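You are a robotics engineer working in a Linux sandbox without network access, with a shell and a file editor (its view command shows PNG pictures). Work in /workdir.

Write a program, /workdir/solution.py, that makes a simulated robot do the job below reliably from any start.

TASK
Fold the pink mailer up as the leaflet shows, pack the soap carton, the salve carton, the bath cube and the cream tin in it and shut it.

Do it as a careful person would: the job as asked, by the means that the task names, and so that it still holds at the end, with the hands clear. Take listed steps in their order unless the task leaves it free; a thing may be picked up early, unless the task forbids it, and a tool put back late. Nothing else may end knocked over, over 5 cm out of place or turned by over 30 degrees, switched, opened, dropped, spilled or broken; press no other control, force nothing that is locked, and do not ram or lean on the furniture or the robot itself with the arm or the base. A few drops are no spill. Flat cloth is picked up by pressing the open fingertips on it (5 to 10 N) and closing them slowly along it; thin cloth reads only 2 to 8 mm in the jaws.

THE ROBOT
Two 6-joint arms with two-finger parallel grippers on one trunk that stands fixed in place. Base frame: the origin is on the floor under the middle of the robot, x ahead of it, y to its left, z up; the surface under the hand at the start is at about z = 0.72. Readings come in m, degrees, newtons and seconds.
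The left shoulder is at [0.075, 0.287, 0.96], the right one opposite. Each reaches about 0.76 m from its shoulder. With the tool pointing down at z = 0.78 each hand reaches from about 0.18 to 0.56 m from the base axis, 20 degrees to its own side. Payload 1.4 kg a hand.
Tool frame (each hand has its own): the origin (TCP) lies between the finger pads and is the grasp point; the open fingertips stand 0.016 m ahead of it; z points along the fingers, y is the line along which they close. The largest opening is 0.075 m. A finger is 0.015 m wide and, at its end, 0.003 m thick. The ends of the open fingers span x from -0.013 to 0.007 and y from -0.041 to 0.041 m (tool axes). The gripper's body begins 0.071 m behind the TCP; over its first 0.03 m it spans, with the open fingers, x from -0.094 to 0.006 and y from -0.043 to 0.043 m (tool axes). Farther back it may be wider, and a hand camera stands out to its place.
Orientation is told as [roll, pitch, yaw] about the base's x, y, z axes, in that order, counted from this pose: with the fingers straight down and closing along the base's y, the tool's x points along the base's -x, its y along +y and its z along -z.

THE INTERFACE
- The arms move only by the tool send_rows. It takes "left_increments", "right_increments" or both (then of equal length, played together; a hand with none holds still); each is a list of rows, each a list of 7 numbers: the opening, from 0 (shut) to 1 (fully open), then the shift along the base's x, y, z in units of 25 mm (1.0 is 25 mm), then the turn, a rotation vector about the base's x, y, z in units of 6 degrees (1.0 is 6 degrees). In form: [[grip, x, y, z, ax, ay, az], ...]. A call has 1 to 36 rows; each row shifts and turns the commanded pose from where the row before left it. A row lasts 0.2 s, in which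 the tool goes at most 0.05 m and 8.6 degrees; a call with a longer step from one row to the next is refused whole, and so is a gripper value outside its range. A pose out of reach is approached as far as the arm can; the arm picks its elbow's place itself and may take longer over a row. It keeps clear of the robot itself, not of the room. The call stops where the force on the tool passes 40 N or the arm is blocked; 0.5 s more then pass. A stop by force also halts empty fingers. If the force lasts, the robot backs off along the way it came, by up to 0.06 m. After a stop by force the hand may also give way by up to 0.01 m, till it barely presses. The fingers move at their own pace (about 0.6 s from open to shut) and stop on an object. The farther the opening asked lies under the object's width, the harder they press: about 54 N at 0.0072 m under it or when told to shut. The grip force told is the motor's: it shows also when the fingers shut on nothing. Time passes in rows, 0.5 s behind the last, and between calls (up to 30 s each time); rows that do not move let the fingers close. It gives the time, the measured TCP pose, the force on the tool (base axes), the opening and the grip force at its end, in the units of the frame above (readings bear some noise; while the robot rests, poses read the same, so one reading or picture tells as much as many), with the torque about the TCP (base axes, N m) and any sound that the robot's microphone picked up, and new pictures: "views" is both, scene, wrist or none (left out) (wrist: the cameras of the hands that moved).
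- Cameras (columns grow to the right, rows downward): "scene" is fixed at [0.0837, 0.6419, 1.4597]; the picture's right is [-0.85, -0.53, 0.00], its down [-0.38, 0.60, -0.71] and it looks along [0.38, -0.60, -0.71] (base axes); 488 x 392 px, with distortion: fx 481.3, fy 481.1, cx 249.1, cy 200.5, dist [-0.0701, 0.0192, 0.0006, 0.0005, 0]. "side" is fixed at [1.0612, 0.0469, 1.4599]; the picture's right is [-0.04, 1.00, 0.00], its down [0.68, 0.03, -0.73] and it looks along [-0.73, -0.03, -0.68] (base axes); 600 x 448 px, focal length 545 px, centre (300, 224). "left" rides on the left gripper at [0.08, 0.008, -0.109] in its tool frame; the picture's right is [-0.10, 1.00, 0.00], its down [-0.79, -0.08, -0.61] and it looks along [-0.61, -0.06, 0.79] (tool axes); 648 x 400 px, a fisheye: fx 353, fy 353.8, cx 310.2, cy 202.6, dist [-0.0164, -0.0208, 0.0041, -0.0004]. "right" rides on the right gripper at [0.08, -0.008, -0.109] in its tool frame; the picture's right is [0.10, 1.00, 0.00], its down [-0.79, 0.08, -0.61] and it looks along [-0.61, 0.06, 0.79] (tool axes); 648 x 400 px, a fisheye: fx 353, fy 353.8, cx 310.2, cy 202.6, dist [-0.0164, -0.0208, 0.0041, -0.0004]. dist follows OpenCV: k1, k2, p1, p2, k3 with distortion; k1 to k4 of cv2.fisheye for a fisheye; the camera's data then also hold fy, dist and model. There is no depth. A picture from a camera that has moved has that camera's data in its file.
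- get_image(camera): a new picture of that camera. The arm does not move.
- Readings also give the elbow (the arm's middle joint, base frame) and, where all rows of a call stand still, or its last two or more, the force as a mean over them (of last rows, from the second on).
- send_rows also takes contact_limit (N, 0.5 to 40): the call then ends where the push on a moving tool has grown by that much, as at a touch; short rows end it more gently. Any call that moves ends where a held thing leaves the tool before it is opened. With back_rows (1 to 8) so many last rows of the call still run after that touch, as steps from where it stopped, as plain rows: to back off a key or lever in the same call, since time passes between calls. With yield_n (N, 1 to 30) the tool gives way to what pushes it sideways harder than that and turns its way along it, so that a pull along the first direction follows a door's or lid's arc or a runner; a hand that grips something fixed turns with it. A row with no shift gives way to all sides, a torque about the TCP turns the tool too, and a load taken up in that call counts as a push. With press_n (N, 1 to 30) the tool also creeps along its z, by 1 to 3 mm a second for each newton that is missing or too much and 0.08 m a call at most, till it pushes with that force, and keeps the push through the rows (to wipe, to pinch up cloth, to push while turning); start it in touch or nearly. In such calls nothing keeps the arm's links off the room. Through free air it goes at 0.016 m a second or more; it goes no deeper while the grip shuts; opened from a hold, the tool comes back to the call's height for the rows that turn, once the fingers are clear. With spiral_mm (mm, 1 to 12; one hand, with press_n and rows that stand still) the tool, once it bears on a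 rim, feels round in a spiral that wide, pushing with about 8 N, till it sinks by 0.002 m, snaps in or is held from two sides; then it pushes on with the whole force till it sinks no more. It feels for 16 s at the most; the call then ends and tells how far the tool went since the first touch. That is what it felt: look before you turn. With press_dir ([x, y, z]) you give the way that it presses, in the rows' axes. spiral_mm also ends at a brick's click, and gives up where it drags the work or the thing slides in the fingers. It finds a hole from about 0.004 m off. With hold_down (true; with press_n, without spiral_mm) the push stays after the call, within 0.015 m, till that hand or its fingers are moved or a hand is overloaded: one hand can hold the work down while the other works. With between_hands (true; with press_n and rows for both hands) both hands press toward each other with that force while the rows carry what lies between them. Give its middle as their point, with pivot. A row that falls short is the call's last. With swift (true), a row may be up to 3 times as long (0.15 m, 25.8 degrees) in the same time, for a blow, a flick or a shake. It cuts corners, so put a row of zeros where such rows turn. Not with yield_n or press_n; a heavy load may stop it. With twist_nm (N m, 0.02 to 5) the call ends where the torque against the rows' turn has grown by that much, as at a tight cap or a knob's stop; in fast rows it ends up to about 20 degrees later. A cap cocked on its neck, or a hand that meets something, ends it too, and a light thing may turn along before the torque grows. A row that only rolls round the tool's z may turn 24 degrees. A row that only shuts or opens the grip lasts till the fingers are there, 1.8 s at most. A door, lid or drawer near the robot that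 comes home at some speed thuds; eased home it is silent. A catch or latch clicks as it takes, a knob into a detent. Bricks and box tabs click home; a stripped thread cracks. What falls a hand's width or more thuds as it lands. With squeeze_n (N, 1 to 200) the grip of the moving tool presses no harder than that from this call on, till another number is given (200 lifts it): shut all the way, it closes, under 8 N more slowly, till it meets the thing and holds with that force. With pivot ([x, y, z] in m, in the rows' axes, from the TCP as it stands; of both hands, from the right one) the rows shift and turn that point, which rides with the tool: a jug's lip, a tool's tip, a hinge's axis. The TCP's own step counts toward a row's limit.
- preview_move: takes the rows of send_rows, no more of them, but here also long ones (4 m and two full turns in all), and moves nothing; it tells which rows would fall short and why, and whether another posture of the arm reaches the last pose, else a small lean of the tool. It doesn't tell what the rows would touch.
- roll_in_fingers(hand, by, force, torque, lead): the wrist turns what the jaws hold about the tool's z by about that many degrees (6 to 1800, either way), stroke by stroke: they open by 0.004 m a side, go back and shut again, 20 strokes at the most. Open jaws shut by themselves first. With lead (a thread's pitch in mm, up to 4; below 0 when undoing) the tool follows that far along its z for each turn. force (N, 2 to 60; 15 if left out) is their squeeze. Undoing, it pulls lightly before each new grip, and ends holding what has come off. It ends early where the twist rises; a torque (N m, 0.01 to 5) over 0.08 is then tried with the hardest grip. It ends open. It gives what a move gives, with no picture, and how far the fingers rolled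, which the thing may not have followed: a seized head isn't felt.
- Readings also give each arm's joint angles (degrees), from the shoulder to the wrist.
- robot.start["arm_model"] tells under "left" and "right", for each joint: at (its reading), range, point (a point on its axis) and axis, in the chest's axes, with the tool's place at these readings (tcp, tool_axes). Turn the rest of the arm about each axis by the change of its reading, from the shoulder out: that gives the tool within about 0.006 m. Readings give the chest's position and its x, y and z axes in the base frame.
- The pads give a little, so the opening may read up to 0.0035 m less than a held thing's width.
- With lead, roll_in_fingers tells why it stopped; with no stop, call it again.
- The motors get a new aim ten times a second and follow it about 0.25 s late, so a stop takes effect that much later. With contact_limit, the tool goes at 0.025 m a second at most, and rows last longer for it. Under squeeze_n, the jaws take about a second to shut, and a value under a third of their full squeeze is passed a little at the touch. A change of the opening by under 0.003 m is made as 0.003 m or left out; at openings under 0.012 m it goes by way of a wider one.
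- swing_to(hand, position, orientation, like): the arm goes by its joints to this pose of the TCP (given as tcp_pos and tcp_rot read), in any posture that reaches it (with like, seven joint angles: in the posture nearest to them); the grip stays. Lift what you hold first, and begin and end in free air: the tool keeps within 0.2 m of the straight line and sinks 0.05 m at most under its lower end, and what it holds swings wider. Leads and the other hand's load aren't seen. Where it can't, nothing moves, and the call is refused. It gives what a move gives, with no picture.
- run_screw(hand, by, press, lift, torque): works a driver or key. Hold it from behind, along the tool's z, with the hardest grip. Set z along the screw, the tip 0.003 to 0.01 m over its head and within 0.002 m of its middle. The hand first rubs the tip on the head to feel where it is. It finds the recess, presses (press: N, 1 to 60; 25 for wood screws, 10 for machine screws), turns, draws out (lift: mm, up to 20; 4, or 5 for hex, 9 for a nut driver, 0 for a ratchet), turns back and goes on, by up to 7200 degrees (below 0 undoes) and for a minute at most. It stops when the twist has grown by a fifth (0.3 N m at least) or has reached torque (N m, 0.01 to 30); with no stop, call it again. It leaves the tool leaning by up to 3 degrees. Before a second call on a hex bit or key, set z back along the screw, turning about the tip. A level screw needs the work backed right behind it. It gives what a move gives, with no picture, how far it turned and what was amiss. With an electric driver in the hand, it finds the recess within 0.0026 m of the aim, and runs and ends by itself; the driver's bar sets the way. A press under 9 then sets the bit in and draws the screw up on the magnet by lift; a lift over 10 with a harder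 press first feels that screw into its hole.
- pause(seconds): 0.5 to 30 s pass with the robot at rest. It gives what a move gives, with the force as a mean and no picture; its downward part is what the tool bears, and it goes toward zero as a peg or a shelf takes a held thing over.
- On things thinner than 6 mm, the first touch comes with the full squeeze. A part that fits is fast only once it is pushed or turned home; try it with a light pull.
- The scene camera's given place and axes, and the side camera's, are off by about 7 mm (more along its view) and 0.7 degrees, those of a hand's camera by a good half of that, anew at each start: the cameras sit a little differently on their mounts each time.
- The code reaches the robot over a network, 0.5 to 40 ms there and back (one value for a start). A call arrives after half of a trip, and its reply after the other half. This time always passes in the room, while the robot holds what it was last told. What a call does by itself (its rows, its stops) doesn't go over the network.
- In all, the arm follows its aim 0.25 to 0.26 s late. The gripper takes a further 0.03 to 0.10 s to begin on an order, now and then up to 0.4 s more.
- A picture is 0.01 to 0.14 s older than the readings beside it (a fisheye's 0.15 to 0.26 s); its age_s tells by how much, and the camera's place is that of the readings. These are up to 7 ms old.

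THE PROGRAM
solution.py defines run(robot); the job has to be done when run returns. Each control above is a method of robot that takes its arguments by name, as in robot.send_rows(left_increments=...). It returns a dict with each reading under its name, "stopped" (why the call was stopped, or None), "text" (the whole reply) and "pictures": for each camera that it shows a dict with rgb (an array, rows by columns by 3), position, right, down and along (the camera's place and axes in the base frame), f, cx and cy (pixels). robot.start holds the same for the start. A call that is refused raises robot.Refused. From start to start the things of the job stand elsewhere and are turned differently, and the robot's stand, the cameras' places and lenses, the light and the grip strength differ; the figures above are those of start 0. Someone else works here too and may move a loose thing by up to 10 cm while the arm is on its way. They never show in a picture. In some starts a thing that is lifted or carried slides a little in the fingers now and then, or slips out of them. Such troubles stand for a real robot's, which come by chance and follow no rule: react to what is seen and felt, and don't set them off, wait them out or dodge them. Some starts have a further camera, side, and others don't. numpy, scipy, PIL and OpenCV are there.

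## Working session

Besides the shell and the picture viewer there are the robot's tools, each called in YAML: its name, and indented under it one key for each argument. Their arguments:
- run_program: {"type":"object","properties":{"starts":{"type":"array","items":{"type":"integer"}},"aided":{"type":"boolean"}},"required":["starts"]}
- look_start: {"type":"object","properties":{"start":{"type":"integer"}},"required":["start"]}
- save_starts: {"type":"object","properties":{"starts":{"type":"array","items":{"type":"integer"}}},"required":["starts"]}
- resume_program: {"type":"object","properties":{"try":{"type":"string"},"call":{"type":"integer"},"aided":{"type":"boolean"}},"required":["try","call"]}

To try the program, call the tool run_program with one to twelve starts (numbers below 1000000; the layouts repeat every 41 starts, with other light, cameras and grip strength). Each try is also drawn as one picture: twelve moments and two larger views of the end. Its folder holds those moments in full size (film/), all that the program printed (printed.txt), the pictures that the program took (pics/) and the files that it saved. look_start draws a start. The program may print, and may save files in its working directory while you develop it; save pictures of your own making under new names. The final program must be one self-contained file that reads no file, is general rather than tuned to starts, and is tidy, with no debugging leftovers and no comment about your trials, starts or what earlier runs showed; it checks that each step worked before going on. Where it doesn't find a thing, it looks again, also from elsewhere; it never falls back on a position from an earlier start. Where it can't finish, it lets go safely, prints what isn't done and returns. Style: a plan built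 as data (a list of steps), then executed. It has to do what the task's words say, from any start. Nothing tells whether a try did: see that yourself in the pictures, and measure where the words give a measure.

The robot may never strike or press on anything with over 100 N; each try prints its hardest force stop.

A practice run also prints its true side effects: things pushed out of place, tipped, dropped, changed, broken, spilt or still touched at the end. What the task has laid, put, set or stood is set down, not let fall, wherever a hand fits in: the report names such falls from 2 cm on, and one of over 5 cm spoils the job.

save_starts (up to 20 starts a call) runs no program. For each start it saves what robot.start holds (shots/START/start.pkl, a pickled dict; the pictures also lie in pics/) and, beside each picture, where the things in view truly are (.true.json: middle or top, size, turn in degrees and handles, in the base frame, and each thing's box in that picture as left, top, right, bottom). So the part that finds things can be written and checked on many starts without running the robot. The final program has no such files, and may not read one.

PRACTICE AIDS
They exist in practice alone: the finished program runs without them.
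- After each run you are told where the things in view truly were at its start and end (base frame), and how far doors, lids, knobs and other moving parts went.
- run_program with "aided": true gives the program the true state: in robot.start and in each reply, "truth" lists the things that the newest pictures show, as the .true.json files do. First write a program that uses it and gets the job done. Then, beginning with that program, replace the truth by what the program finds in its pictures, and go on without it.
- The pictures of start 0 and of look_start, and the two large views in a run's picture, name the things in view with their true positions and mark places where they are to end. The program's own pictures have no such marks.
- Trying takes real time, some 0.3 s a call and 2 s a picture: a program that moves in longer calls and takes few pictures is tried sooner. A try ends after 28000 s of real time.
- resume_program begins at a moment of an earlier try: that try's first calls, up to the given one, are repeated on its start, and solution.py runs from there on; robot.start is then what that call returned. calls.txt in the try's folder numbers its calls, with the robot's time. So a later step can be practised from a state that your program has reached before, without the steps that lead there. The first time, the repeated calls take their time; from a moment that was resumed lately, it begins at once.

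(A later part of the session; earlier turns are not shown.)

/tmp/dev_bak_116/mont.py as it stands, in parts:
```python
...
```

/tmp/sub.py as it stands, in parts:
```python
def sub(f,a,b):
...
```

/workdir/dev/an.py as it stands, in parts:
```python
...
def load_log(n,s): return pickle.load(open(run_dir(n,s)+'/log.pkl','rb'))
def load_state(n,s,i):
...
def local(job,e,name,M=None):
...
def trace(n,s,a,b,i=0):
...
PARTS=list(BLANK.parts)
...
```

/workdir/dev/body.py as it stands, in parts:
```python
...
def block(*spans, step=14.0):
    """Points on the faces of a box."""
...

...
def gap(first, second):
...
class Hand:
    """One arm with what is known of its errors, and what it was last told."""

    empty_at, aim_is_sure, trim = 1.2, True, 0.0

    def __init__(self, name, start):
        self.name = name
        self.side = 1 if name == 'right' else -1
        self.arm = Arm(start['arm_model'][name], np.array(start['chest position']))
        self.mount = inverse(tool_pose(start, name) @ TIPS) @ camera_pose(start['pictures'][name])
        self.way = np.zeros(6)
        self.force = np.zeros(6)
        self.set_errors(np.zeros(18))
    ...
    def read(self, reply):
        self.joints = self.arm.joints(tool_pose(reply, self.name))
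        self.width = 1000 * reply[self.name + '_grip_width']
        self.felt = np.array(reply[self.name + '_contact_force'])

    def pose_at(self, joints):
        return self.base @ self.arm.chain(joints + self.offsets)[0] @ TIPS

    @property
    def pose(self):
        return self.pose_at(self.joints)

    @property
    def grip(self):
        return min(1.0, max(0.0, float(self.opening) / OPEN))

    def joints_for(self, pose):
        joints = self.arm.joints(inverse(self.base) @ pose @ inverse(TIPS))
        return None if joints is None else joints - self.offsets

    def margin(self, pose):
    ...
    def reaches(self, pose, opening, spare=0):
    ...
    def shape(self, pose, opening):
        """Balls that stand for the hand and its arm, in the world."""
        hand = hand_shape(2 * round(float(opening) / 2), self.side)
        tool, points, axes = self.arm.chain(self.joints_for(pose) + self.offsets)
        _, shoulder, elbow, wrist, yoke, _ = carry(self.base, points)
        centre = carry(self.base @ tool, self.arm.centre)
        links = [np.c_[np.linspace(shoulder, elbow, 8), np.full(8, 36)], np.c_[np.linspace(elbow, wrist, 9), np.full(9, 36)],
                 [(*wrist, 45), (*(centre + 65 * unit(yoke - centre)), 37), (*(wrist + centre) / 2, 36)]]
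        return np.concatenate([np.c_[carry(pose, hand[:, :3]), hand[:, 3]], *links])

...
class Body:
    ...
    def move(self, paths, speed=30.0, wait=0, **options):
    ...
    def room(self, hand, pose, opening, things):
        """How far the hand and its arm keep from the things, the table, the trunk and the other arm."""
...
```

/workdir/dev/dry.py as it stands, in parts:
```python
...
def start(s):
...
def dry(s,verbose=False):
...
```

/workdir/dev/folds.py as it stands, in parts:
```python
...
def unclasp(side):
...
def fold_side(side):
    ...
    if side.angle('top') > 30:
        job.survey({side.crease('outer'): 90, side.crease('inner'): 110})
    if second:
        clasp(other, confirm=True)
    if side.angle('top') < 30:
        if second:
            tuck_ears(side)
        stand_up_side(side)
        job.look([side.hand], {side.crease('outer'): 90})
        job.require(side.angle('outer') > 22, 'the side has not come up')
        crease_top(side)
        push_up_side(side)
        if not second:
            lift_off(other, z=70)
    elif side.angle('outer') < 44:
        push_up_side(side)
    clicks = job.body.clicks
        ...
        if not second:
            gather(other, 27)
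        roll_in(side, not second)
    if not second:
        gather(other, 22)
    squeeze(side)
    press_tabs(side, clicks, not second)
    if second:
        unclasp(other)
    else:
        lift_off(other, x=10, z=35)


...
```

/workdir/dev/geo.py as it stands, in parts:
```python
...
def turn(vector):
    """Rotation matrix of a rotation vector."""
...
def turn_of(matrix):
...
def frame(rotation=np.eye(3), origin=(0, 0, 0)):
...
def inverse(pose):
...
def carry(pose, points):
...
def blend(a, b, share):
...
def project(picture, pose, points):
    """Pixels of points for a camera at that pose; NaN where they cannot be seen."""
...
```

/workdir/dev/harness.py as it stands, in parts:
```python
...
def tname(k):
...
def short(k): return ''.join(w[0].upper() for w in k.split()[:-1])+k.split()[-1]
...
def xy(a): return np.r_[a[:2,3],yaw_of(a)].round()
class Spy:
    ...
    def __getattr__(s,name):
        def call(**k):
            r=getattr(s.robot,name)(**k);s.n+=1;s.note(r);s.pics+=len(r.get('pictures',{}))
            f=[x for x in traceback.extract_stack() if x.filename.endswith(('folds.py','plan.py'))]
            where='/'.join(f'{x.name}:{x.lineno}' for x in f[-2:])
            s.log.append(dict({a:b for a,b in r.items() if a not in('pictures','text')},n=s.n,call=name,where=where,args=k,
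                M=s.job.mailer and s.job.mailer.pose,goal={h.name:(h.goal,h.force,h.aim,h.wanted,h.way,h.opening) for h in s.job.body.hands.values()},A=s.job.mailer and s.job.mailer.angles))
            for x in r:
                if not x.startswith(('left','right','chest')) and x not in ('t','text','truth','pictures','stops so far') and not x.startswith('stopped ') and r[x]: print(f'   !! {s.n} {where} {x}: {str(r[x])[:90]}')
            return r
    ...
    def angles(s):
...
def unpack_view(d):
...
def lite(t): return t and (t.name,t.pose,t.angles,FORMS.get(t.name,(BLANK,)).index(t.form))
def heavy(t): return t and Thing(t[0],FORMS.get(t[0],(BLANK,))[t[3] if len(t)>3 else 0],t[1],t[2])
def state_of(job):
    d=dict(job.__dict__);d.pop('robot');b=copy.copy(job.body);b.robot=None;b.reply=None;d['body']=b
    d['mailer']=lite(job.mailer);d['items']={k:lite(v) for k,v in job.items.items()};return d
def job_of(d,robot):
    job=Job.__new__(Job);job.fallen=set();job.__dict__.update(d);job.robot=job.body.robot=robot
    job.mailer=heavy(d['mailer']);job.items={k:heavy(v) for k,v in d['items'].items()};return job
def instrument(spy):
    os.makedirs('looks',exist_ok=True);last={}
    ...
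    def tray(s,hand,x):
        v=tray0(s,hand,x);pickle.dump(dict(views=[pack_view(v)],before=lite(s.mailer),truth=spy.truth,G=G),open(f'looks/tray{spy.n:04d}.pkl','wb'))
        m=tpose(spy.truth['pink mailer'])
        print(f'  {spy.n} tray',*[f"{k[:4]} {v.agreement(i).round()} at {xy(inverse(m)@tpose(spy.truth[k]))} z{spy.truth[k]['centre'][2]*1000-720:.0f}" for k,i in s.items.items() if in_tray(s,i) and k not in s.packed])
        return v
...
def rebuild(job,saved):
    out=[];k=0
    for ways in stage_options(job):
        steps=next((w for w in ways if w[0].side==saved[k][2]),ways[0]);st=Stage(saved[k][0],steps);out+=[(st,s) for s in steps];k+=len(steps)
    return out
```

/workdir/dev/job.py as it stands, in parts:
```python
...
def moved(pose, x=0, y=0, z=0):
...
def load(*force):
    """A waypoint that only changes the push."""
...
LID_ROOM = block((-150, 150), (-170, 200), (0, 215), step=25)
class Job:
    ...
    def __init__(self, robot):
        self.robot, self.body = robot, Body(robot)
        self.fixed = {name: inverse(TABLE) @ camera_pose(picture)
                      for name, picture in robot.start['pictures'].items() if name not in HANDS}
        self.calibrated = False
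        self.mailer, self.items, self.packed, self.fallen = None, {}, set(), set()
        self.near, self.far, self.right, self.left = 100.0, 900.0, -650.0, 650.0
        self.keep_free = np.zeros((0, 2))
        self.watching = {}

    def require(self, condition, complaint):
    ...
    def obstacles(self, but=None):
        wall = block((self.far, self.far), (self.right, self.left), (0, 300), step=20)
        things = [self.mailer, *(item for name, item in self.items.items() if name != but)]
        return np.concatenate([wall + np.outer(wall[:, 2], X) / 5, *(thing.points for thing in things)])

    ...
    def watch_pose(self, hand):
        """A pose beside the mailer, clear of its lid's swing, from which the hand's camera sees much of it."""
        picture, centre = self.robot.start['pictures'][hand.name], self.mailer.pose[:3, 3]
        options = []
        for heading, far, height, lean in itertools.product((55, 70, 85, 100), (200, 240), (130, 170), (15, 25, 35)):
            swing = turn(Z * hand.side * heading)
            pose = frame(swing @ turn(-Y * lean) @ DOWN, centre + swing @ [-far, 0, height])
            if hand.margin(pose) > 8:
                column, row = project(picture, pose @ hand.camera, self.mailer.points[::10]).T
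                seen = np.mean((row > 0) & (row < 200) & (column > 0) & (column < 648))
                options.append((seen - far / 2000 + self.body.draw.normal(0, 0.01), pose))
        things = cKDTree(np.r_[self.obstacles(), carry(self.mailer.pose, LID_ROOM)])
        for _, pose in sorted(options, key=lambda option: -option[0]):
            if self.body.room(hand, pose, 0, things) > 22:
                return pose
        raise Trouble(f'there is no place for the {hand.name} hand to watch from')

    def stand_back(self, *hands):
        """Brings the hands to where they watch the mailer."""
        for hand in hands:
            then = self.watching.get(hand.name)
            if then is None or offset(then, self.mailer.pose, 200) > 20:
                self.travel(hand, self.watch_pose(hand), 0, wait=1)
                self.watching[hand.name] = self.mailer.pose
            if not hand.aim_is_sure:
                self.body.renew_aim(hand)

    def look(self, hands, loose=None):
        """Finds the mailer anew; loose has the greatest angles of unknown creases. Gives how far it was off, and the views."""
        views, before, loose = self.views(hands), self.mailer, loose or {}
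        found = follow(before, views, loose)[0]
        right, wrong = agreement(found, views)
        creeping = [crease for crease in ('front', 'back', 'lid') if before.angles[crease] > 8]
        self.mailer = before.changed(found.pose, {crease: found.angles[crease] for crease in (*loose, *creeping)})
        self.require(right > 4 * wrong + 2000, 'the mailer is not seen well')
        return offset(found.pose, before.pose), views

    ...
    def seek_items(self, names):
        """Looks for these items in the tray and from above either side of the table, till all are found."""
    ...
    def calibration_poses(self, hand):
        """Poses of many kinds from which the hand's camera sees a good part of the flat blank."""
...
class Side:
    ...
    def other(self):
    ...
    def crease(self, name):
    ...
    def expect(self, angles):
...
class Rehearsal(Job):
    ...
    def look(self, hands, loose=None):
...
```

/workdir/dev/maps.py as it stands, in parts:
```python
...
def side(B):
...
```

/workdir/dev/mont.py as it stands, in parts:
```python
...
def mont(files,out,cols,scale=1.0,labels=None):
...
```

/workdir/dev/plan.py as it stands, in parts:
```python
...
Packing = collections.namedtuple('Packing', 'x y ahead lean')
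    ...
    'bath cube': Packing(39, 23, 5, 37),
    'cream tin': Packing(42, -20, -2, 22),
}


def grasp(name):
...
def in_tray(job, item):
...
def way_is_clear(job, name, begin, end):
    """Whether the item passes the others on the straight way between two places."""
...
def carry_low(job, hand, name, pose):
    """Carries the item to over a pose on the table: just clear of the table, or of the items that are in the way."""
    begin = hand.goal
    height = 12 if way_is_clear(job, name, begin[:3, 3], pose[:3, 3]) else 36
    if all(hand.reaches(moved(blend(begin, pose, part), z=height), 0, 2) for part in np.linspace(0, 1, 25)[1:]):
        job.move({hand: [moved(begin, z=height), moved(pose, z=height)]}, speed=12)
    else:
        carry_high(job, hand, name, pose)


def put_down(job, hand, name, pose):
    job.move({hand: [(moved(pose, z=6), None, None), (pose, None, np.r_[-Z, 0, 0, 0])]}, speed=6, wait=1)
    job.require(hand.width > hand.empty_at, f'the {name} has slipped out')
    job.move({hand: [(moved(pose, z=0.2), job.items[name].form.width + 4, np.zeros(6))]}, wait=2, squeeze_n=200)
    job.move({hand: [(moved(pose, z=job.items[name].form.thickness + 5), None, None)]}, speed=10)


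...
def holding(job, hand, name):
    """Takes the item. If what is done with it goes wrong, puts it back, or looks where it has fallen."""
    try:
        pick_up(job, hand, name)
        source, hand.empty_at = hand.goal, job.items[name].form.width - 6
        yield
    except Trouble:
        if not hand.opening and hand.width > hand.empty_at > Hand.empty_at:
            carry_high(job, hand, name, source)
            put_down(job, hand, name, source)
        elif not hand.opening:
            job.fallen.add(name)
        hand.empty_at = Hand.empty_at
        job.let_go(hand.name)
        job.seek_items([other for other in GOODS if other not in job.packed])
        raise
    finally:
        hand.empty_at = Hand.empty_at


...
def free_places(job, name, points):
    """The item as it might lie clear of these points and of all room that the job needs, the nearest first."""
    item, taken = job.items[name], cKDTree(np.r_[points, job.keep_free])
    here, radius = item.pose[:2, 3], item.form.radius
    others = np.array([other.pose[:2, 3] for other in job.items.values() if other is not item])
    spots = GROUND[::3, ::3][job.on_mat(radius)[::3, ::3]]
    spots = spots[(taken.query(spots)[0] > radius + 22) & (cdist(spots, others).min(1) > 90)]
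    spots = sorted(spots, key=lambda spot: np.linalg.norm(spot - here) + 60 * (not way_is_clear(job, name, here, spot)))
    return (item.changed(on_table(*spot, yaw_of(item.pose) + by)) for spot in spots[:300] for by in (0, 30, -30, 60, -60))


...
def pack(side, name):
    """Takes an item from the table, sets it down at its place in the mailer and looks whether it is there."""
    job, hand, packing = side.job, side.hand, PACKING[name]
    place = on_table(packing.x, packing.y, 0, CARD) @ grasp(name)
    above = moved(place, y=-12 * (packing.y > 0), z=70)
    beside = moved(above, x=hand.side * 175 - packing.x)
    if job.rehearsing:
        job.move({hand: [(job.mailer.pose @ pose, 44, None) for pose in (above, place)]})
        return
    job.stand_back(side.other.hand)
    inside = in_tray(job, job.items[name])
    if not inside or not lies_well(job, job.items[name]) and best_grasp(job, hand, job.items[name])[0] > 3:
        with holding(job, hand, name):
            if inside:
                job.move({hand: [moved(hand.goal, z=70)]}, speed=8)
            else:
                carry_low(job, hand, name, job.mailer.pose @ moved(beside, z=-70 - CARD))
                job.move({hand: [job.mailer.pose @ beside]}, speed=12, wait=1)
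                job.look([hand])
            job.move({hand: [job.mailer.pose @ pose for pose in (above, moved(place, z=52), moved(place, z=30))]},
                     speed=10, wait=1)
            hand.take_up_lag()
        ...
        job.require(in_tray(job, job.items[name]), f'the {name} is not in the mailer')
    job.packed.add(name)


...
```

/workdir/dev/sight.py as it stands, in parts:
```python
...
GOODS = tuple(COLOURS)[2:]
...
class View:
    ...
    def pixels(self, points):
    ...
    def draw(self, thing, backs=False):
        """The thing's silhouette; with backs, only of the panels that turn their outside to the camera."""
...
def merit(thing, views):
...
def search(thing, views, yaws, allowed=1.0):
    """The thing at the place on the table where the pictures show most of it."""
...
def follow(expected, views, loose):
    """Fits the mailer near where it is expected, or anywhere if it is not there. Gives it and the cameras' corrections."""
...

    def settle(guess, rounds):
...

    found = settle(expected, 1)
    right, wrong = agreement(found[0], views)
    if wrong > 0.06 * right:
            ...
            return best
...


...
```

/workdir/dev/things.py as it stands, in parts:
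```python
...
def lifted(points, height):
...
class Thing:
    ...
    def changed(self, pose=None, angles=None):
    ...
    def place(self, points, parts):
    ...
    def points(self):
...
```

```bash
cd /workdir/dev; cat > /tmp/t.py <<'E'
from an import *
def show(s,a,b,side):
    job,S=load_state(122,s,6);L=load_log(122,s);print('start',s)
    for i,e in enumerate(L):
        if a<=e['n']<=b and e['call']=='send_rows' and side+'_increments' in e['args']:
            p,g=local(job,e,side);o=f"{e['n']} {e['where'].split('/')[-1]} {p[:3,3]} goal {g[:3,3]} rot {turn_of(p[:3,:3]@g[:3,:3].T)} w {e[side+'_grip_width']*1000:.1f} F {np.diag([job.body.hands[side].side,1,1])@e['M'][:3,:3].T@np.array(e[side+'_contact_force'])}"
            T={tname(t['name']):t for t in L[i+1].get('truth') or []}
            if side+' top' in T: o+=' '+' '.join(f"{short(k)} {T[k]['now']}" for k in (side+' outer',side+' top',side+' inner',side+' front ear',side+' back ear') if k in T)
            print(o)
show(24,319,337,'right');show(37,386,406,'left');show(37,331,339,'right')
E
python3 - < /tmp/t.py; cd ../runs/122_start24; python3 - <<'E'
import json
for i,l in enumerate(open('calls.txt')):
    if 326<=i<=329: print(l[:100].strip())
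E
ls pics | grep png | sed -n '68,100p' | tr '\n' ' '
```

```text
start 24
320 roll_in:260 [86.3 25.7 48.4] goal [84.8 26.  46.1] rot [ 0.3 -0.  -0.2] w 35.3 F [ 1.9 -0.4  3.3] Router 89.9 Rtop 94.7 Rinner 39.3 RFear 89.5 RBear 89.5
321 roll_in:264 [84.  26.  40.4] goal [84.7 26.  37.5] rot [ 0.6  0.2 -0. ] w 31.7 F [ 3.1 -2.9  6. ] Router 89.8 Rtop 98.7 Rinner 35.0 RFear 89.5 RBear 89.5
324 squeeze:271 [83.4 29.8 21.5] goal [84. 26. 16.] rot [ 0.8  0.3 -0.5] w 32.4 F [ 4.6 -1.1  4.1] Router 90.0 Rtop 68.8 Rinner 111.2 RFear 89.5 RBear 89.5
325 squeeze:272 [95.2 31.2 24.6] goal [95. 26. 16.] rot [ 1.8 -2.9  0.8] w 9.1 F [-5.8  2.9 -0.8] Router 89.9 Rtop 69.3 Rinner 109.5 RFear 89.5 RBear 89.5
326 press_tabs:290 [100.7  27.6  18.5] goal [97.2 26.  16.3] rot [ 1.2 -0.6 -0.7] w 13.0 F [-2.5 -0.3  3.4] Router 89.9 Rtop 69.3 Rinner 109.5 RFear 89.5 RBear 89.5
328 press_tabs:291 [101.5  20.    8.1] goal [97.2 26.  11.3] rot [-0.8 -1.3 -0.5] w 13.0 F [-3.8  0.5 22. ] Router 89.9 Rtop 69.4 Rinner 109.4 RFear 89.5 RBear 89.5
332 press_tabs:288 [98.7 27.  18.6] goal [95.2 26.  16. ] rot [ 0.3 -0.7 -0.9] w 8.4 F [-1.4  1.8 -0.4] Router 90.1 Rtop 68.0 Rinner 112.0 RFear 89.6 RBear 89.6
334 press_tabs:290 [105.6  22.3  15.1] goal [100.7  26.   16.3] rot [-0.6 -0.8 -0.2] w 13.0 F [-2.9 -0.2  1.5] Router 89.8 Rtop 69.6 Rinner 108.2 RFear 89.5 RBear 89.5
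336 press_tabs:291 [108.7  13.1   3.4] goal [100.7  26.   11.3] rot [-2.5 -2.4  0.1] w 13.9 F [-2.4 -3.  27.1] Router 89.8 Rtop 69.8 Rinner 108.1 RFear 89.5 RBear 89.5
start 37
386 lean_in:251 [98.8 25.6 60.9] goal [99.4 26.  60.4] rot [-0.2  0.2  0.5] w 33.1 F [ 2.2 -1.4  0.9] Louter 86.2 Ltop 91.1 Linner 25.7 LFear 89.1 LBear 89.1
387 roll_in:260 [87.4 23.6 43.6] goal [84.8 26.  46.1] rot [-0.7 -0.2  0.1] w 36.1 F [1.9 0.4 4. ] Louter 88.8 Ltop 98.3 Linner 38.4 LFear 89.4 LBear 89.4
388 roll_in:264 [84.5 22.  36.4] goal [84.7 26.  37.5] rot [-0.9  0.4  0.5] w 31.1 F [ 3.7 -2.   3.9] Louter 90.4 Ltop 98.9 Linner 55.1 LFear 90.0 LBear 90.0
389 squeeze:271 [82.8 28.1 18.5] goal [84. 26. 16.] rot [ 0.4  0.5 -0.1] w 32.6 F [ 2.1 -0.9  3.2] Louter 89.9 Ltop 68.7 Linner 111.3 LFear 89.5 LBear 89.5
390 squeeze:272 [94.1 29.3 20.8] goal [95. 26. 16.] rot [ 1.  -1.9  1.2] w 9.2 F [-5.7  4.  -0.2] Louter 89.9 Ltop 69.4 Linner 109.2 LFear 89.5 LBear 89.5
391 press_tabs:290 [99.9 27.9 17.8] goal [96.1 26.  16.3] rot [ 0.3 -0.8 -0.7] w 13.0 F [-1.8 -0.5  3.9] Louter 89.9 Ltop 69.4 Linner 109.2 LFear 89.5 LBear 89.5
393 press_tabs:291 [104.4  21.    6.3] goal [96.1 26.  11.3] rot [-1.2 -1.8 -0.7] w 13.0 F [-3.8 -1.8 23.4] Louter 89.9 Ltop 69.5 Linner 109.1 LFear 89.5 LBear 89.5
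395 press_tabs:288 [97.1 26.8 15.9] goal [94.1 26.  16. ] rot [ 0.  -0.1 -0.8] w 8.5 F [-1.7  1.5 -3.1] Louter 90.0 Ltop 69.2 Linner 110.9 LFear 89.5 LBear 89.5
397 press_tabs:290 [101.   23.9  14.3] goal [99.1 26.  16.3] rot [-0.5  0.1 -0.4] w 13.3 F [-3.6  0.1  0.7] Louter 89.7 Ltop 69.7 Linner 107.6 LFear 89.5 LBear 89.5
399 press_tabs:291 [105.7  19.1   6.3] goal [99.1 26.  11.3] rot [-1.3 -1.3 -0.4] w 13.4 F [-4.8 -0.4 23.7] Louter 89.8 Ltop 69.9 Linner 107.6 LFear 89.5 LBear 89.5
401 press_tabs:288 [99.  25.7 14.8] goal [97.1 26.  16. ] rot [-0.3  0.1 -0.6] w 8.6 F [-1.7  1.8 -3.2] Louter 90.2 Ltop 65.7 Linner 114.2 LFear 89.7 LBear 89.7
403 press_tabs:290 [104.2  23.9  13.2] goal [101.   26.   16.3] rot [-0.7  0.  -0.5] w 13.0 F [-2.4  0.4  0.5] Louter 89.9 Ltop 71.1 Linner 109.0 LFear 89.5 LBear 89.5
405 press_tabs:291 [108.9  18.5   3.5] goal [101.   26.   11.3] rot [-1.7 -1.7 -0.5] w 12.7 F [-6.4 -0.7 21.6] Louter 89.6 Ltop 94.1 Linner 86.4 LFear 89.5 LBear 89.5
start 37
331 roll_in:264 [84.5 26.8 36.2] goal [84.7 26.  37.5] rot [ 0.7 -0.1  0.3] w 32.0 F [ 2.9 -1.6  3.8] Router 87.6 Rtop 83.4 Rinner 55.6 RFear 89.1 RBear 89.4
334 squeeze:271 [84.5 27.  15. ] goal [84. 26. 16.] rot [ 0.8  0.2 -0.6] w 26.9 F [ 5.6 -1.2  6.3] Router 89.9 Rtop 68.7 Rinner 111.3 RFear 89.5 RBear 89.5
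335 squeeze:272 [93.  27.8 15.7] goal [95. 26. 16.] rot [ 0.8 -2.3  1.3] w 9.2 F [-6.1  4.7 -1.3] Router 89.8 Rtop 74.1 Rinner 106.0 RFear 89.5 RBear 89.5
336 press_tabs:290 [101.3  26.3  14. ] goal [94.9 26.  16.3] rot [ 0.3 -1.3 -0.6] w 12.9 F [-1.6 -1.4  2.8] Router 89.8 Rtop 74.2 Rinner 106.0 RFear 89.5 RBear 89.5
338 press_tabs:291 [106.4  21.2   6.1] goal [94.9 26.  11.3] rot [-0.3 -2.6 -1.1] w 13.0 F [-2.1 -2.  25.2] Router 89.6 Rtop 94.5 Rinner 86.0 RFear 89.5 RBear 89.5
327 659.6 s get_image
328 661.9 s send_rows
329 662.0 s get_image
330 663.3 s send_rows
164_right.png 165_scene.png 166_side.png 168_left.png 169_right.png 170_scene.png 171_side.png 177_left.png 178_right.png 179_scene.png 180_side.png 182_right.png 183_scene.png 184_side.png 193_right.png 194_scene.png 195_side.png 211_left.png 212_right.png 213_scene.png 214_side.png 217_right.png 218_scene.png 219_side.png 222_left.png 223_right.png 224_scene.png 225_side.png 227_left.png 228_right.png 229_scene.png 230_side.png 232_left.png 
```

```bash
cd /workdir/dev; cat > /tmp/t.py <<'E'
from an import *
from mont import mont
ims=[]
for f in ('0354','0370'):
    d=pickle.load(open(f'/workdir/runs/122_start30/looks/{f}.pkl','rb'))
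    A={tname(k):t['now'] for k,t in d['truth'].items() if 'now' in t};print(A, d['after'][2])
    for v in d['views']:
        v=unpack_view(v);ims.append(cv2.cvtColor(v.picture['rgb'],cv2.COLOR_RGB2BGR))
mont(ims,'/tmp/m.png',3,0.8)
for s in (4,6,1,8):
    job,S=load_state(122,s,12);print(s,{k:round(job.mailer.angles[k],1) for k in ('front','back','lid')})
E
python3 - < /tmp/t.py
```

```text
{'right front ear': 89.5, 'right outer': 89.7, 'right top': 93.9, 'right inner': 86.6, 'front': 89.5, 'left back ear': 80.9, 'right back ear': 89.5, 'left wing': 0.0, 'left top': 1.4, 'left inner': 15.7, 'left outer': 88.0, 'lid': -0.4, 'back': 89.3, 'tuck': -0.0, 'right wing': -1.0, 'left front ear': 81.3} {'front': np.float64(92.96242567703604), 'back': np.float64(88.20519788325198), 'lid': np.float64(0.00015754867282480618), 'tuck': np.float64(5.9046816566057735e-05), 'right front ear': np.float64(85.28279896017752), 'right back ear': np.float64(89.56622657457689), 'right outer': np.float64(89.17482820886681), 'right top': 90, 'right inner': 90, 'right wing': np.float64(2.4348622950373677e-05), 'left front ear': 88, 'left back ear': 88, 'left outer': np.float64(90.6593361216653), 'left top': 1, 'left inner': 16, 'left wing': np.float64(0.652612226053646)}
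{'right front ear': 89.5, 'right outer': 89.5, 'right top': 92.7, 'right inner': 86.6, 'front': 89.5, 'left back ear': 84.5, 'right back ear': 89.5, 'left wing': 0.0, 'left top': 1.4, 'left inner': 15.6, 'left outer': 40.8, 'lid': -0.3, 'back': 89.3, 'tuck': -0.0, 'right wing': -1.0, 'left front ear': 84.8} {'front': np.float64(91.94247079805513), 'back': np.float64(88.06352456711465), 'lid': np.float64(0.00015754867282480618), 'tuck': np.float64(5.9046816566057735e-05), 'right front ear': np.float64(85.28279896017752), 'right back ear': np.float64(89.56622657457689), 'right outer': np.float64(89.17482820886681), 'right top': 90, 'right inner': 90, 'right wing': np.float64(2.4348622950373677e-05), 'left front ear': 88, 'left back ear': 88, 'left outer': np.float64(96.82108879684284), 'left top': 1, 'left inner': 16, 'left wing': np.float64(0.652612226053646)}
4 {'front': np.float64(90.6), 'back': np.float64(87.7), 'lid': np.float64(0.0)}
6 {'front': np.float64(91.0), 'back': np.float64(90.2), 'lid': np.float64(0.0)}
1 {'front': np.float64(91.0), 'back': np.float64(89.4), 'lid': np.float64(0.0)}
8 {'front': np.float64(92.7), 'back': np.float64(90.3), 'lid': np.float64(0.0)}
```

View /tmp/m.png

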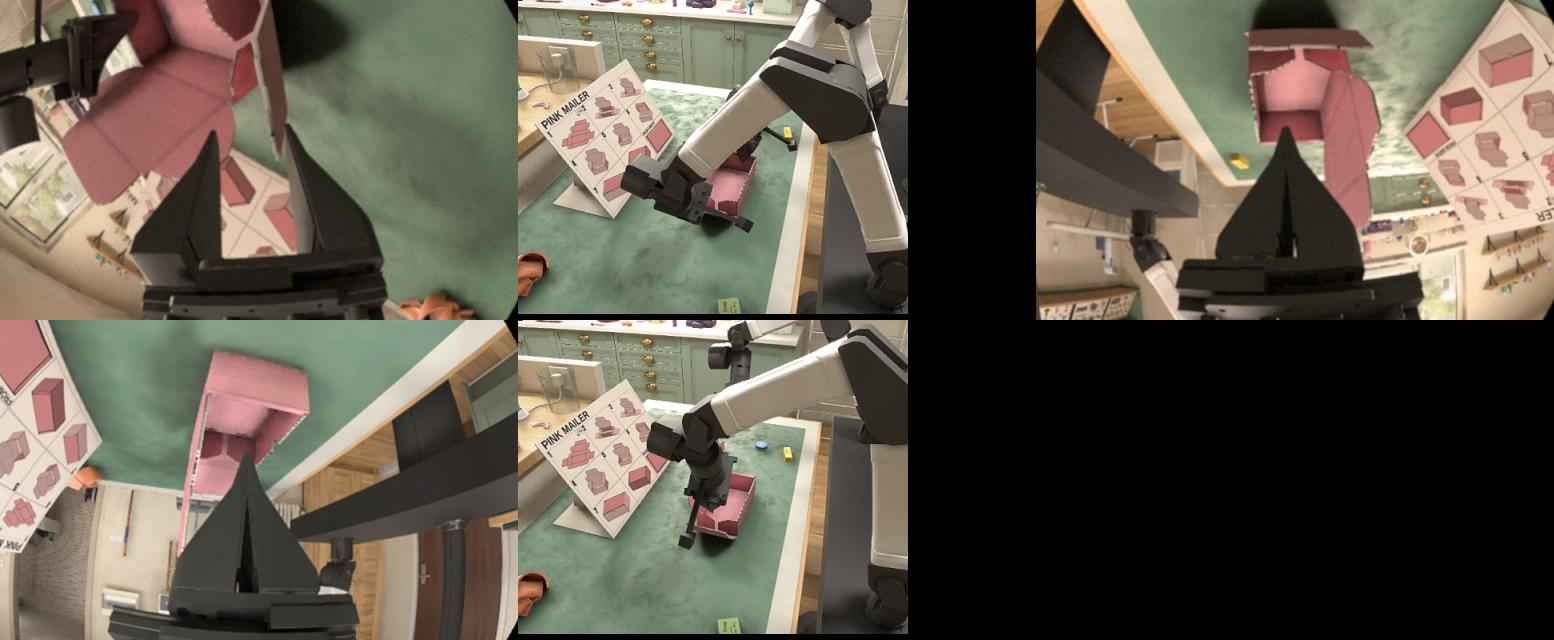

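```bash
cd /workdir/dev; cat > /tmp/t.py <<'E'
from an import *
trace(122,30,342,366,7)
for e in load_log(122,30):
    if 349<=e['n']<=356: print(e['n'],e['call'],e['where'],round(e.get('t',0),1),e.get('stopped'),[len(v) for k,v in e['args'].items() if k.endswith('ments')],e.get('left_joint angles'))
trace(122,8,305,330,7)
E
python3 - < /tmp/t.py
```

```text
342 clasp:137 r [ 97.4 -11.5  36.9] off [ 2.4  0.5 -2.1] w 9.3
343 clasp:138 r [ 98.4 -13.1  35.7] off [ 3.4 -1.1 -3.3] w 9.3
344 tuck_ears:207 l [136.7  -0.6  37.6] off [ 1.7 -0.6 -0.4] w 44.1
345 tuck_ears:208 l [87.2 -2.5 30.6] off [ 3.2 -2.5 -3.4] w 44.1
346 tuck_ears:209 l [135.4   0.3  42.3] off [0.4 0.3 0.3] w 44.1
347 stand_up_side:155 l [224.4  -2.8  27.4] off [ 1.  -1.8 -0.3] w 36.0
350 stand_up_side:158 l [199.6  -3.4  17.9] off [-0.8 -2.4 -0.8] w 36.0
351 stand_up_side:159 l [ 65.   -2.6 115.9] off [ 2.6 -0.3  0.5] w 36.0
352 stand_up_side:161 l [185.2  -3.4 113. ] off [ 1.4 -1.7 -0.8] w 36.0
355 crease_top:175 l [ 84.  -36.6 133.1] off [-0.9 -2.6 -1.2] w 50.1
356 crease_top:176 l [ 97.2 -35.9  72.6] off [ 1.9 -1.9 -0.5] w 50.1
357 crease_top:177 l [ 98.8 -35.9  62.5] off [ 1.9 -1.9 -0.7] w 50.1
358 crease_top:178 l [ 98.9 -35.9  61.4] off [ 1.9 -1.9 -1.9] w 0.0
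359 carry_out:360 l [100.3 -37.6  59.4] off [ 1.4 -1.8 -2. ] w 0.0
360 carry_out:360 l [100.3 -37.6  59.4] off [ 1.4 -1.8 -2. ] w 0.0
361 carry_out:360 l [ 86.9 -74.9 135.4] off [-0.7 -2.  -0.3] w 0.0
362 carry_out:360 l [ 88.4 -73.6 170.7] off [ 0.9 -0.8  0. ] w 0.0
363 carry_out:360 r [97.2 -9.1 36.5] off [0.5 2.9 1. ] w 8.7
364 carry_out:360 r [97.3 -9.  36.5] off [0.6 3.  1. ] w 39.9
365 carry_out:360 r [ 94.6 -42.6 115.5] off [-1.4  3.9  3.4] w 39.9
366 carry_out:362 l [199.7 -22.  170.8] off [ 0.8 -1.1  0.8] w 0.0
349 get_image fold_side:315/stand_up_side:155 0 None [] None
350 send_rows fold_side:315/stand_up_side:158 758.5 None [6] [-2.2, 49.7, 0.0, 104.5, 18.9, 40.4, -3.0]
351 send_rows fold_side:315/stand_up_side:159 764.3 None [26] [25.4, 21.2, 0.0, 120.8, -2.7, 69.7, 30.0]
352 send_rows fold_side:315/stand_up_side:161 767.9 None [15] [1.4, 27.0, 0.0, 114.1, 18.4, 46.2, 5.9]
353 get_image carry_out:352/fold_side:316 0 None [] None
354 get_image carry_out:352/fold_side:316 0 None [] None
355 send_rows fold_side:318/crease_top:175 773.2 None [22] [45.7, 22.4, 0.0, 104.0, 34.2, 116.8, 37.2]
356 send_rows fold_side:318/crease_top:176 775.2 None [7] [44.3, 27.6, 0.0, 112.1, 20.5, 116.5, 35.7]
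306 lift_off:26 l [79.2 -0.3 87.6] off [ 0.5 -0.3  1.1] w 15.6
307 carry_out:353 l [ 194.2 -137.8  173.1] off [-0.8  2.2  3.1] w 0.0
308 carry_out:353 r [201.1 -17.9 164.7] off [ 1.7 -2.8 -5.3] w 0.0
312 clasp:136 r [ 95.9 -34.6  76.4] off [ 0.9 -2.6 -3.6] w 30.0
315 clasp:137 r [ 96.9 -15.4  35.9] off [ 1.9 -3.4 -3.1] w 9.1
316 clasp:138 r [ 97.8 -16.9  34.8] off [ 2.8 -4.9 -4.2] w 8.9
317 tuck_ears:207 l [135.5   0.6  37.4] off [ 0.5  0.6 -0.6] w 44.3
318 tuck_ears:208 l [86.1 -2.1 31.5] off [ 2.1 -2.1 -2.5] w 44.3
319 tuck_ears:209 l [134.7  -0.6  42.6] off [-0.3 -0.6  0.6] w 44.3
320 stand_up_side:155 l [223.9  -2.9  28. ] off [ 0.5 -1.9  0.3] w 36.3
323 stand_up_side:158 l [200.  -2.  20.] off [-0.4 -0.9  1.2] w 36.3
324 stand_up_side:159 l [ 64.8  -1.  117. ] off [2.4 1.3 1.6] w 36.3
325 stand_up_side:161 l [183.3  -1.1 114.8] off [-0.5  0.6  1. ] w 36.3
328 crease_top:175 l [189.8 -34.8  98.3] off [-1.7 -0.8  1.2] w 50.2
329 crease_top:176 l [150.  -36.3  47.5] off [-1.3 -2.3 -2.4] w 50.2
330 crease_top:177 l [143.7 -35.7  40.3] off [-1.2 -1.7 -1.9] w 50.2
```

```bash
cd /workdir/dev; cat > /tmp/t.py <<'E'
from an import *
from mont import mont
ims=[]
d=pickle.load(open(f'/workdir/runs/122_start30/looks/0354.pkl','rb'))
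m=heavy(d['after'])
print(d['truth']['pink mailer left outer wall'],d['truth']['pink mailer left inner wall'])
for e in load_log(122,30):
    for t in e.get('truth') or []:
        if t['name']=='pink mailer left outer wall' and e['n']>330 and e['n']<372: print(e['n'],t['now'],t['centre'])
for v in d['views']:
    v=unpack_view(v);im=cv2.cvtColor(v.picture['rgb'],cv2.COLOR_RGB2BGR);print(carry(inverse(m.pose),v.pose[:3,3]))
    for a,c in ((88,(0,255,255)),(42,(255,255,0))):
        t=m.changed(angles={'left outer':a});k=np.isin(BLANK.rim_part,[PARTS.index(n) for n in ('left outer','left inner')])
        for p in v.pixels(t.place(BLANK.rim,BLANK.rim_part)[k]): cv2.circle(im,tuple(int(x) for x in p),1,c,-1)
    ims.append(im)
mont(ims,'/tmp/m.png',2,1)
E
python3 - < /tmp/t.py
```

```text
{'name': 'pink mailer left outer wall', 'centre': [0.426, 0.078, 0.751], 'moves': 'turns', 'axis': [1.0, -0.04, 0.0], 'pivot': [0.426, 0.077, 0.722], 'now': 88.0, 'shut_open': [90.0, 0.0]} {'name': 'pink mailer left inner wall', 'centre': [0.428, 0.14, 0.789], 'handles': [[0.429, 0.151, 0.806]], 'moves': 'turns', 'axis': [1.0, -0.04, 0.0], 'pivot': [0.428, 0.125, 0.764], 'now': 15.7, 'shut_open': [90.0, 0.0]}
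331 0.2 [0.428, 0.109, 0.722]
332 0.2 [0.428, 0.109, 0.722]
333 0.2 [0.428, 0.109, 0.722]
344 0.1 [0.427, 0.106, 0.722]
345 0.1 [0.427, 0.106, 0.722]
346 0.1 [0.427, 0.106, 0.722]
347 0.1 [0.427, 0.106, 0.722]
348 0.1 [0.427, 0.106, 0.722]
349 0.1 [0.427, 0.106, 0.722]
350 0.1 [0.427, 0.106, 0.722]
351 88.0 [0.426, 0.078, 0.751]
356 41.1 [0.427, 0.099, 0.741]
357 41.1 [0.427, 0.099, 0.741]
358 41.1 [0.427, 0.099, 0.741]
359 41.0 [0.427, 0.099, 0.741]
360 41.0 [0.427, 0.099, 0.741]
367 40.8 [0.427, 0.098, 0.741]
368 40.8 [0.427, 0.098, 0.741]
369 40.8 [0.427, 0.098, 0.741]
370 40.8 [0.427, 0.098, 0.741]
[-272.  -105.4  177.1]
[-699.  -202.3  656.4]
```

View /tmp/m.png

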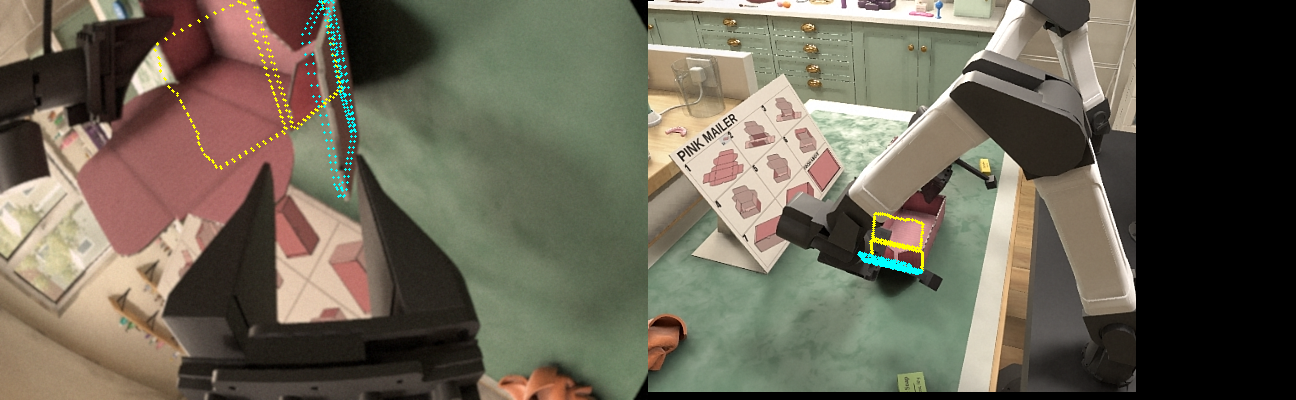

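```bash
cd /workdir/dev; cat > /tmp/t.py <<'E'
from an import *
from dry import *
import dry
for s in range(40):
    job=dry.start(s);o=[]
    for hand in job.body.hands.values():
        try: p=job.watch_pose(hand);o.append(p[:3,3].round())
        except Trouble as e: o.append('NONE')
        o.append(len(list(itertools.islice(job.calibration_poses(hand),22))))
    if any(isinstance(x,str) or (isinstance(x,int) and x<22) for x in o): print(s,xy(job.mailer.pose),*o)
E
timeout 560 python3 - < /tmp/t.py
```

```text
14 [ 309.  187. -117.] NONE 22 [288. -52. 130.] 22
```

```bash
cd /workdir/dev; cat > /tmp/e.py <<'E'
exec(open('/tmp/sub.py').read())
# watch pose
sub('job.py','''        options = []
        for heading, far, height, lean in itertools.product((55, 70, 85, 100), (200, 240), (130, 170), (15, 25, 35)):
            swing = turn(Z * hand.side * heading)
            pose = frame(swing @ turn(-Y * lean) @ DOWN, centre + swing @ [-far, 0, height])
            if hand.margin(pose) > 8:
                column, row = project(picture, pose @ hand.camera, self.mailer.points[::10]).T
                seen = np.mean((row > 0) & (row < 200) & (column > 0) & (column < 648))
                options.append((seen - far / 2000 + self.body.draw.normal(0, 0.01), pose))
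        things = cKDTree(np.r_[self.obstacles(), carry(self.mailer.pose, LID_ROOM)])
        for _, pose in sorted(options, key=lambda option: -option[0]):
            if self.body.room(hand, pose, 0, things) > 22:
                return pose
''','''        things = cKDTree(np.r_[self.obstacles(), carry(self.mailer.pose, LID_ROOM)])
        for choices in (((55, 70, 85, 100), (200, 240), (130, 170), (15, 25, 35)),
                        (range(40, 150, 15), (200, 240, 280), (90, 130, 170), (-15, 0, 15, 30))):
            options = []
            for heading, far, height, lean in itertools.product(*choices):
                swing = turn(Z * hand.side * heading)
                pose = frame(swing @ turn(-Y * lean) @ DOWN, centre + swing @ [-far, 0, height])
                if hand.margin(pose) > 8:
                    column, row = project(picture, pose @ hand.camera, self.mailer.points[::10]).T
                    seen = np.mean((row > 0) & (row < 200) & (column > 0) & (column < 648))
                    options.append((seen - far / 2000 + self.body.draw.normal(0, 0.01), pose))
            for _, pose in sorted(options, key=lambda option: -option[0]):
                if self.body.room(hand, pose, 0, things) > 22:
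                    return pose
''')
# packed items ride with the mailer
sub('job.py','self.mailer, self.items, self.packed, self.fallen = None, {}, set(), set()','self.mailer, self.items, self.packed, self.fallen = None, {}, [], set()')
sub('job.py','''        things = [self.mailer, *(item for name, item in self.items.items() if name != but)]
''','''        things = [self.mailer, *(item for name, item in self.items.items() if name != but),
                  *(item.changed(self.mailer.pose @ item.pose) for item in self.packed)]
''')
sub('plan.py',"job.seek_items([other for other in GOODS if other not in job.packed])","job.seek_items(list(job.items))")
sub('plan.py',"    job.packed.add(name)\n","    item = job.items.pop(name)\n    job.packed.append(item.changed(inverse(job.mailer.pose) @ item.pose))\n")
sub('plan.py','''    others = np.array([other.pose[:2, 3] for other in job.items.values() if other is not item])
''','''    others = [other.pose[:2, 3] for other in (job.mailer, *job.items.values()) if other is not item]
''')
sub('plan.py','''        job.move({hand: [(job.mailer.pose @ pose, 44, None) for pose in (above, place)]})
        return
''','''        job.move({hand: [(job.mailer.pose @ pose, 44, None) for pose in (above, place)]})
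        job.room = np.r_[job.room, UNDER_THE_LID]
        return
    if name not in job.items:
        return
''')
sub('plan.py','''    'cream tin': Packing(42, -20, -2, 22),
}
''','''    'cream tin': Packing(42, -20, -2, 22),
}
UNDER_THE_LID = block((-170, 170), (54, 140), (0, 0))
''')
# held item
sub('body.py',"    empty_at, aim_is_sure, trim = 1.2, True, 0.0\n","    burden, aim_is_sure, trim = None, True, 0.0\n")
sub('body.py','''    def joints_for(self, pose):''','''    @property
    def holds(self):
        return self.width > (self.burden.width - 6 if self.burden else 1.2)

    def joints_for(self, pose):''')
sub('body.py','''(*(wrist + centre) / 2, 36)]]
''','''(*(wrist + centre) / 2, 36)],
                 [(*pose[:3, 3], self.burden.radius if self.burden else 0)]]
''')
sub('body.py','''                lost = re.search(r'row (\\d+).*held thing left', str(reply['stopped']))
                index = call[min(int(lost[1]), len(call)) - 1][0] if lost else None
                if lost and all(grip > 0 or hand.width > hand.empty_at for hand, (_, grip) in aims[index].items()):
                    return aims[index:]
''','''                lost = re.search(r'row (\\d+) \\((left|right) hand.*held thing left', str(reply['stopped']))
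                if lost:
                    index, hand = call[min(int(lost[1]), len(call)) - 1][0], self.hands[lost[2]]
                    if aims[index].get(hand, (None, hand.grip))[1] > 0 or hand.holds:
                        return aims[index:]
''')
sub('plan.py',"job.require(hand.width > hand.empty_at, f'the {name} has slipped out')","job.require(hand.holds, f'the {name} has slipped out')")
sub('plan.py','''        source, hand.empty_at = hand.goal, job.items[name].form.width - 6
        yield
    except Trouble:
        if not hand.opening and hand.width > hand.empty_at > Hand.empty_at:
''','''        source, hand.burden = hand.goal, job.items[name].form
        yield
    except Trouble:
        if not hand.opening and hand.burden and hand.holds:
''')
sub('plan.py',"        hand.empty_at = Hand.empty_at\n        job.let_go","        hand.burden = None\n        job.let_go")
sub('plan.py',"    finally:\n        hand.empty_at = Hand.empty_at","    finally:\n        hand.burden = None")
sub('plan.py','''    begin = hand.goal
    height = 12 if way_is_clear(job, name, begin[:3, 3], pose[:3, 3]) else 36
    if all(hand.reaches(moved(blend(begin, pose, part), z=height), 0, 2) for part in np.linspace(0, 1, 25)[1:]):
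''','''    begin, card = hand.goal, job.mailer.points
    height = 12 if way_is_clear(job, name, begin[:3, 3], pose[:3, 3]) else 36
    way = [moved(blend(begin, pose, part), z=height) for part in np.linspace(0, 1, 25)[1:]]
    standing = lifted(np.r_[card[card[:, 2] > 8], [-1000 * Z]], 0)
    if all(hand.reaches(step, 0, 2) and gap(hand.shape(step, hand.width), standing) > 5 for step in way):
''')
# fit from the expected angles as well
sub('sight.py','''    found = settle(expected, 1)
    right, wrong''','''    found = settle(expected, 0)
    if loose:
        tried = settle(expected, 1)
        found = tried if merit(tried[0], views) > merit(found[0], views) + 30 else found
    right, wrong''')
sub('job.py','''        creeping = [crease for crease in ('front', 'back', 'lid') if before.angles[crease] > 8]
''','''        locked = ('front', 'back') if before.angles['left inner'] > 80 else ()
        creeping = [crease for crease in ('front', 'back', 'lid') if before.angles[crease] > 8 and crease not in locked]
''')
sub('folds.py',"job.look([side.hand], {side.crease('outer'): 90})","job.look([side.hand], {side.crease('outer'): 55})")
sub('folds.py',"""        unclasp(other)
    else:""","""        unclasp(other)
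        side.expect({'front': 89.5, 'back': 90})
    else:""")
sub('harness.py',"if in_tray(s,i) and k not in s.packed","if in_tray(s,i)")
sub('harness.py',"    d['mailer']=lite(job.mailer);","    d['packed']=[lite(i) for i in job.packed];d['mailer']=lite(job.mailer);")
sub('harness.py',"job.items={k:heavy(v) for k,v in d['items'].items()};return job","""job.items={k:heavy(v) for k,v in d['items'].items()}
    job.packed=[heavy(k) if isinstance(k,tuple) else job.items[k].changed(inverse(job.mailer.pose)@job.items.pop(k).pose) for k in d['packed']];return job""")
sub('harness.py',"""    out=[];k=0
""","""    out=[];k=0;job=copy.copy(job);job.items={i.name:i.changed(job.mailer.pose@i.pose) for i in job.packed}|job.items
""")
E
python3 /tmp/e.py; grep -h -o "stopped: stopped in row.*held thing left" ../runs/1[12]*/out.txt | sed 's/row [0-9]*/row N/' | sort | uniq -c
cat > /tmp/t.py <<'E'
from an import *
import sight
from dry import start
job=start(14);print(job.watch_pose(job.body.left)[:3,3])
for f in sorted(glob.glob('/workdir/runs/122_start30/looks/0*.pkl'))[-6:]:
    d=pickle.load(open(f,'rb'))
    if not d['loose']: continue
    views=[unpack_view(v) for v in d['views']];A={tname(k):t['now'] for k,t in d['truth'].items() if 'now' in t}
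    m=follow(heavy(d['before']),views,d['loose'])[0];print(f[-8:],{k:(round(d['before'][2][k]),round(d['after'][2][k]),round(m.angles[k]),A[k]) for k in d['loose']})
E
python3 - < /tmp/t.py
```

```text
      2 stopped: stopped in row N (left hand): the held thing left
     32 stopped: stopped in row N (right hand): the held thing leftTraceback (most recent call last):
  File "<stdin>", line 4, in <module>
  File "/workdir/dev/job.py", line 108, in watch_pose
    raise Trouble(f'there is no place for the {hand.name} hand to watch from')
body.Trouble: there is no place for the left hand to watch from
```

```bash
cd /workdir/dev; cat > /tmp/t.py <<'E'
from an import *
from dry import start
job=start(14);hand=job.body.left;centre=job.mailer.pose[:3,3]
print(hand.arm.limits.T,job.near,job.far,job.body.right.goal[:3,3])
things=cKDTree(np.r_[job.obstacles(), carry(job.mailer.pose, LID_ROOM)])
for heading,far,height,lean in itertools.product((55,85,100,115,130),(200,280),(130,),(0,30)):
    swing = turn(Z * hand.side * heading)
    pose = frame(swing @ turn(-Y * lean) @ DOWN, centre + swing @ [-far, 0, height])
    m=hand.margin(pose);print(heading,far,lean,pose[:3,3].round(),round(m),hand.joints_for(pose),m>0 and round(job.body.room(hand,pose,0,things)))
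E
python3 - < /tmp/t.py
```

```text
[[-148.  -88.    2.  -88.    2. -118.]
 [ 173.  118.  175.   88.  178.  118.]] 250.0 680.0 [271.9 -14.4 248.1]
55 200 0 [194. 351. 130.] 27 [ -5.3 -20.  147.7  52.3  90.  -60.3] 3
55 200 30 [194. 351. 130.] 20 [-42.1 -23.8 150.5  57.4  60.3 -98.2] 3
55 280 0 [148. 416. 130.] 24 [-35.3 -26.  151.   55.   90.  -90.3] -22
55 280 30 [148. 416. 130.] -11 [ -70.   -10.6  142.7   66.2   65.8 -128.9] False
85 200 0 [292. 386. 130.] 23 [-10.2  -0.8 132.5  48.3  90.  -95.2] 3
85 200 30 [292. 386. 130.] -2 [ -31.5    9.3  122.8   62.4   63.4 -119.9] False
85 280 0 [285. 466. 130.] 5 [ -28.1    3.5  128.1   48.4   90.  -113.2] 5
85 280 30 [285. 466. 130.] -16 [ -44.8   19.7  109.9   70.7   67.4 -133.9] False
100 200 0 [344. 384. 130.] 10 [  -8.4    7.6  123.4   48.9   90.  -108.4] 4
100 200 30 [344. 384. 130.] -11 [ -24.9   21.6  106.9   69.8   65.8 -128.9] False
100 280 0 [358. 463. 130.] -4 [ -22.4   14.6  114.9   50.5   90.  -122.4] False
100 280 30 [358. 463. 130.] -21 [ -35.    33.2   89.8   79.2   69.3 -139.1] False
115 200 0 [394. 368. 130.] -2 [  -5.2   15.1  114.2   50.6   90.  -120.2] False
115 200 30 [394. 368. 130.] -19 [ -18.1   32.9   90.1   78.5   68.6 -137.2] False
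115 280 0 [427. 441. 130.] -13 [ -16.2   24.5  101.3   54.3   90.  -131.2] False
115 280 30 [427. 441. 130.] -27 [ -25.8   47.5   65.8   90.9   71.6 -144.8] False
130 200 0 [438. 340. 130.] -13 [  -1.1   21.7  105.3   53.    90.  -131.1] False
130 200 30 [438. 340. 130.] -27 [ -11.1   44.    72.    88.3   71.7 -145.1] False
130 280 0 [489. 401. 130.] -22 [  -9.6   33.5   87.5   59.1   90.  -139.6] False
130 280 30 [489. 401. 130.] -33 [ -17.1   70.7   21.9  113.2   74.2 -150.7] False
```

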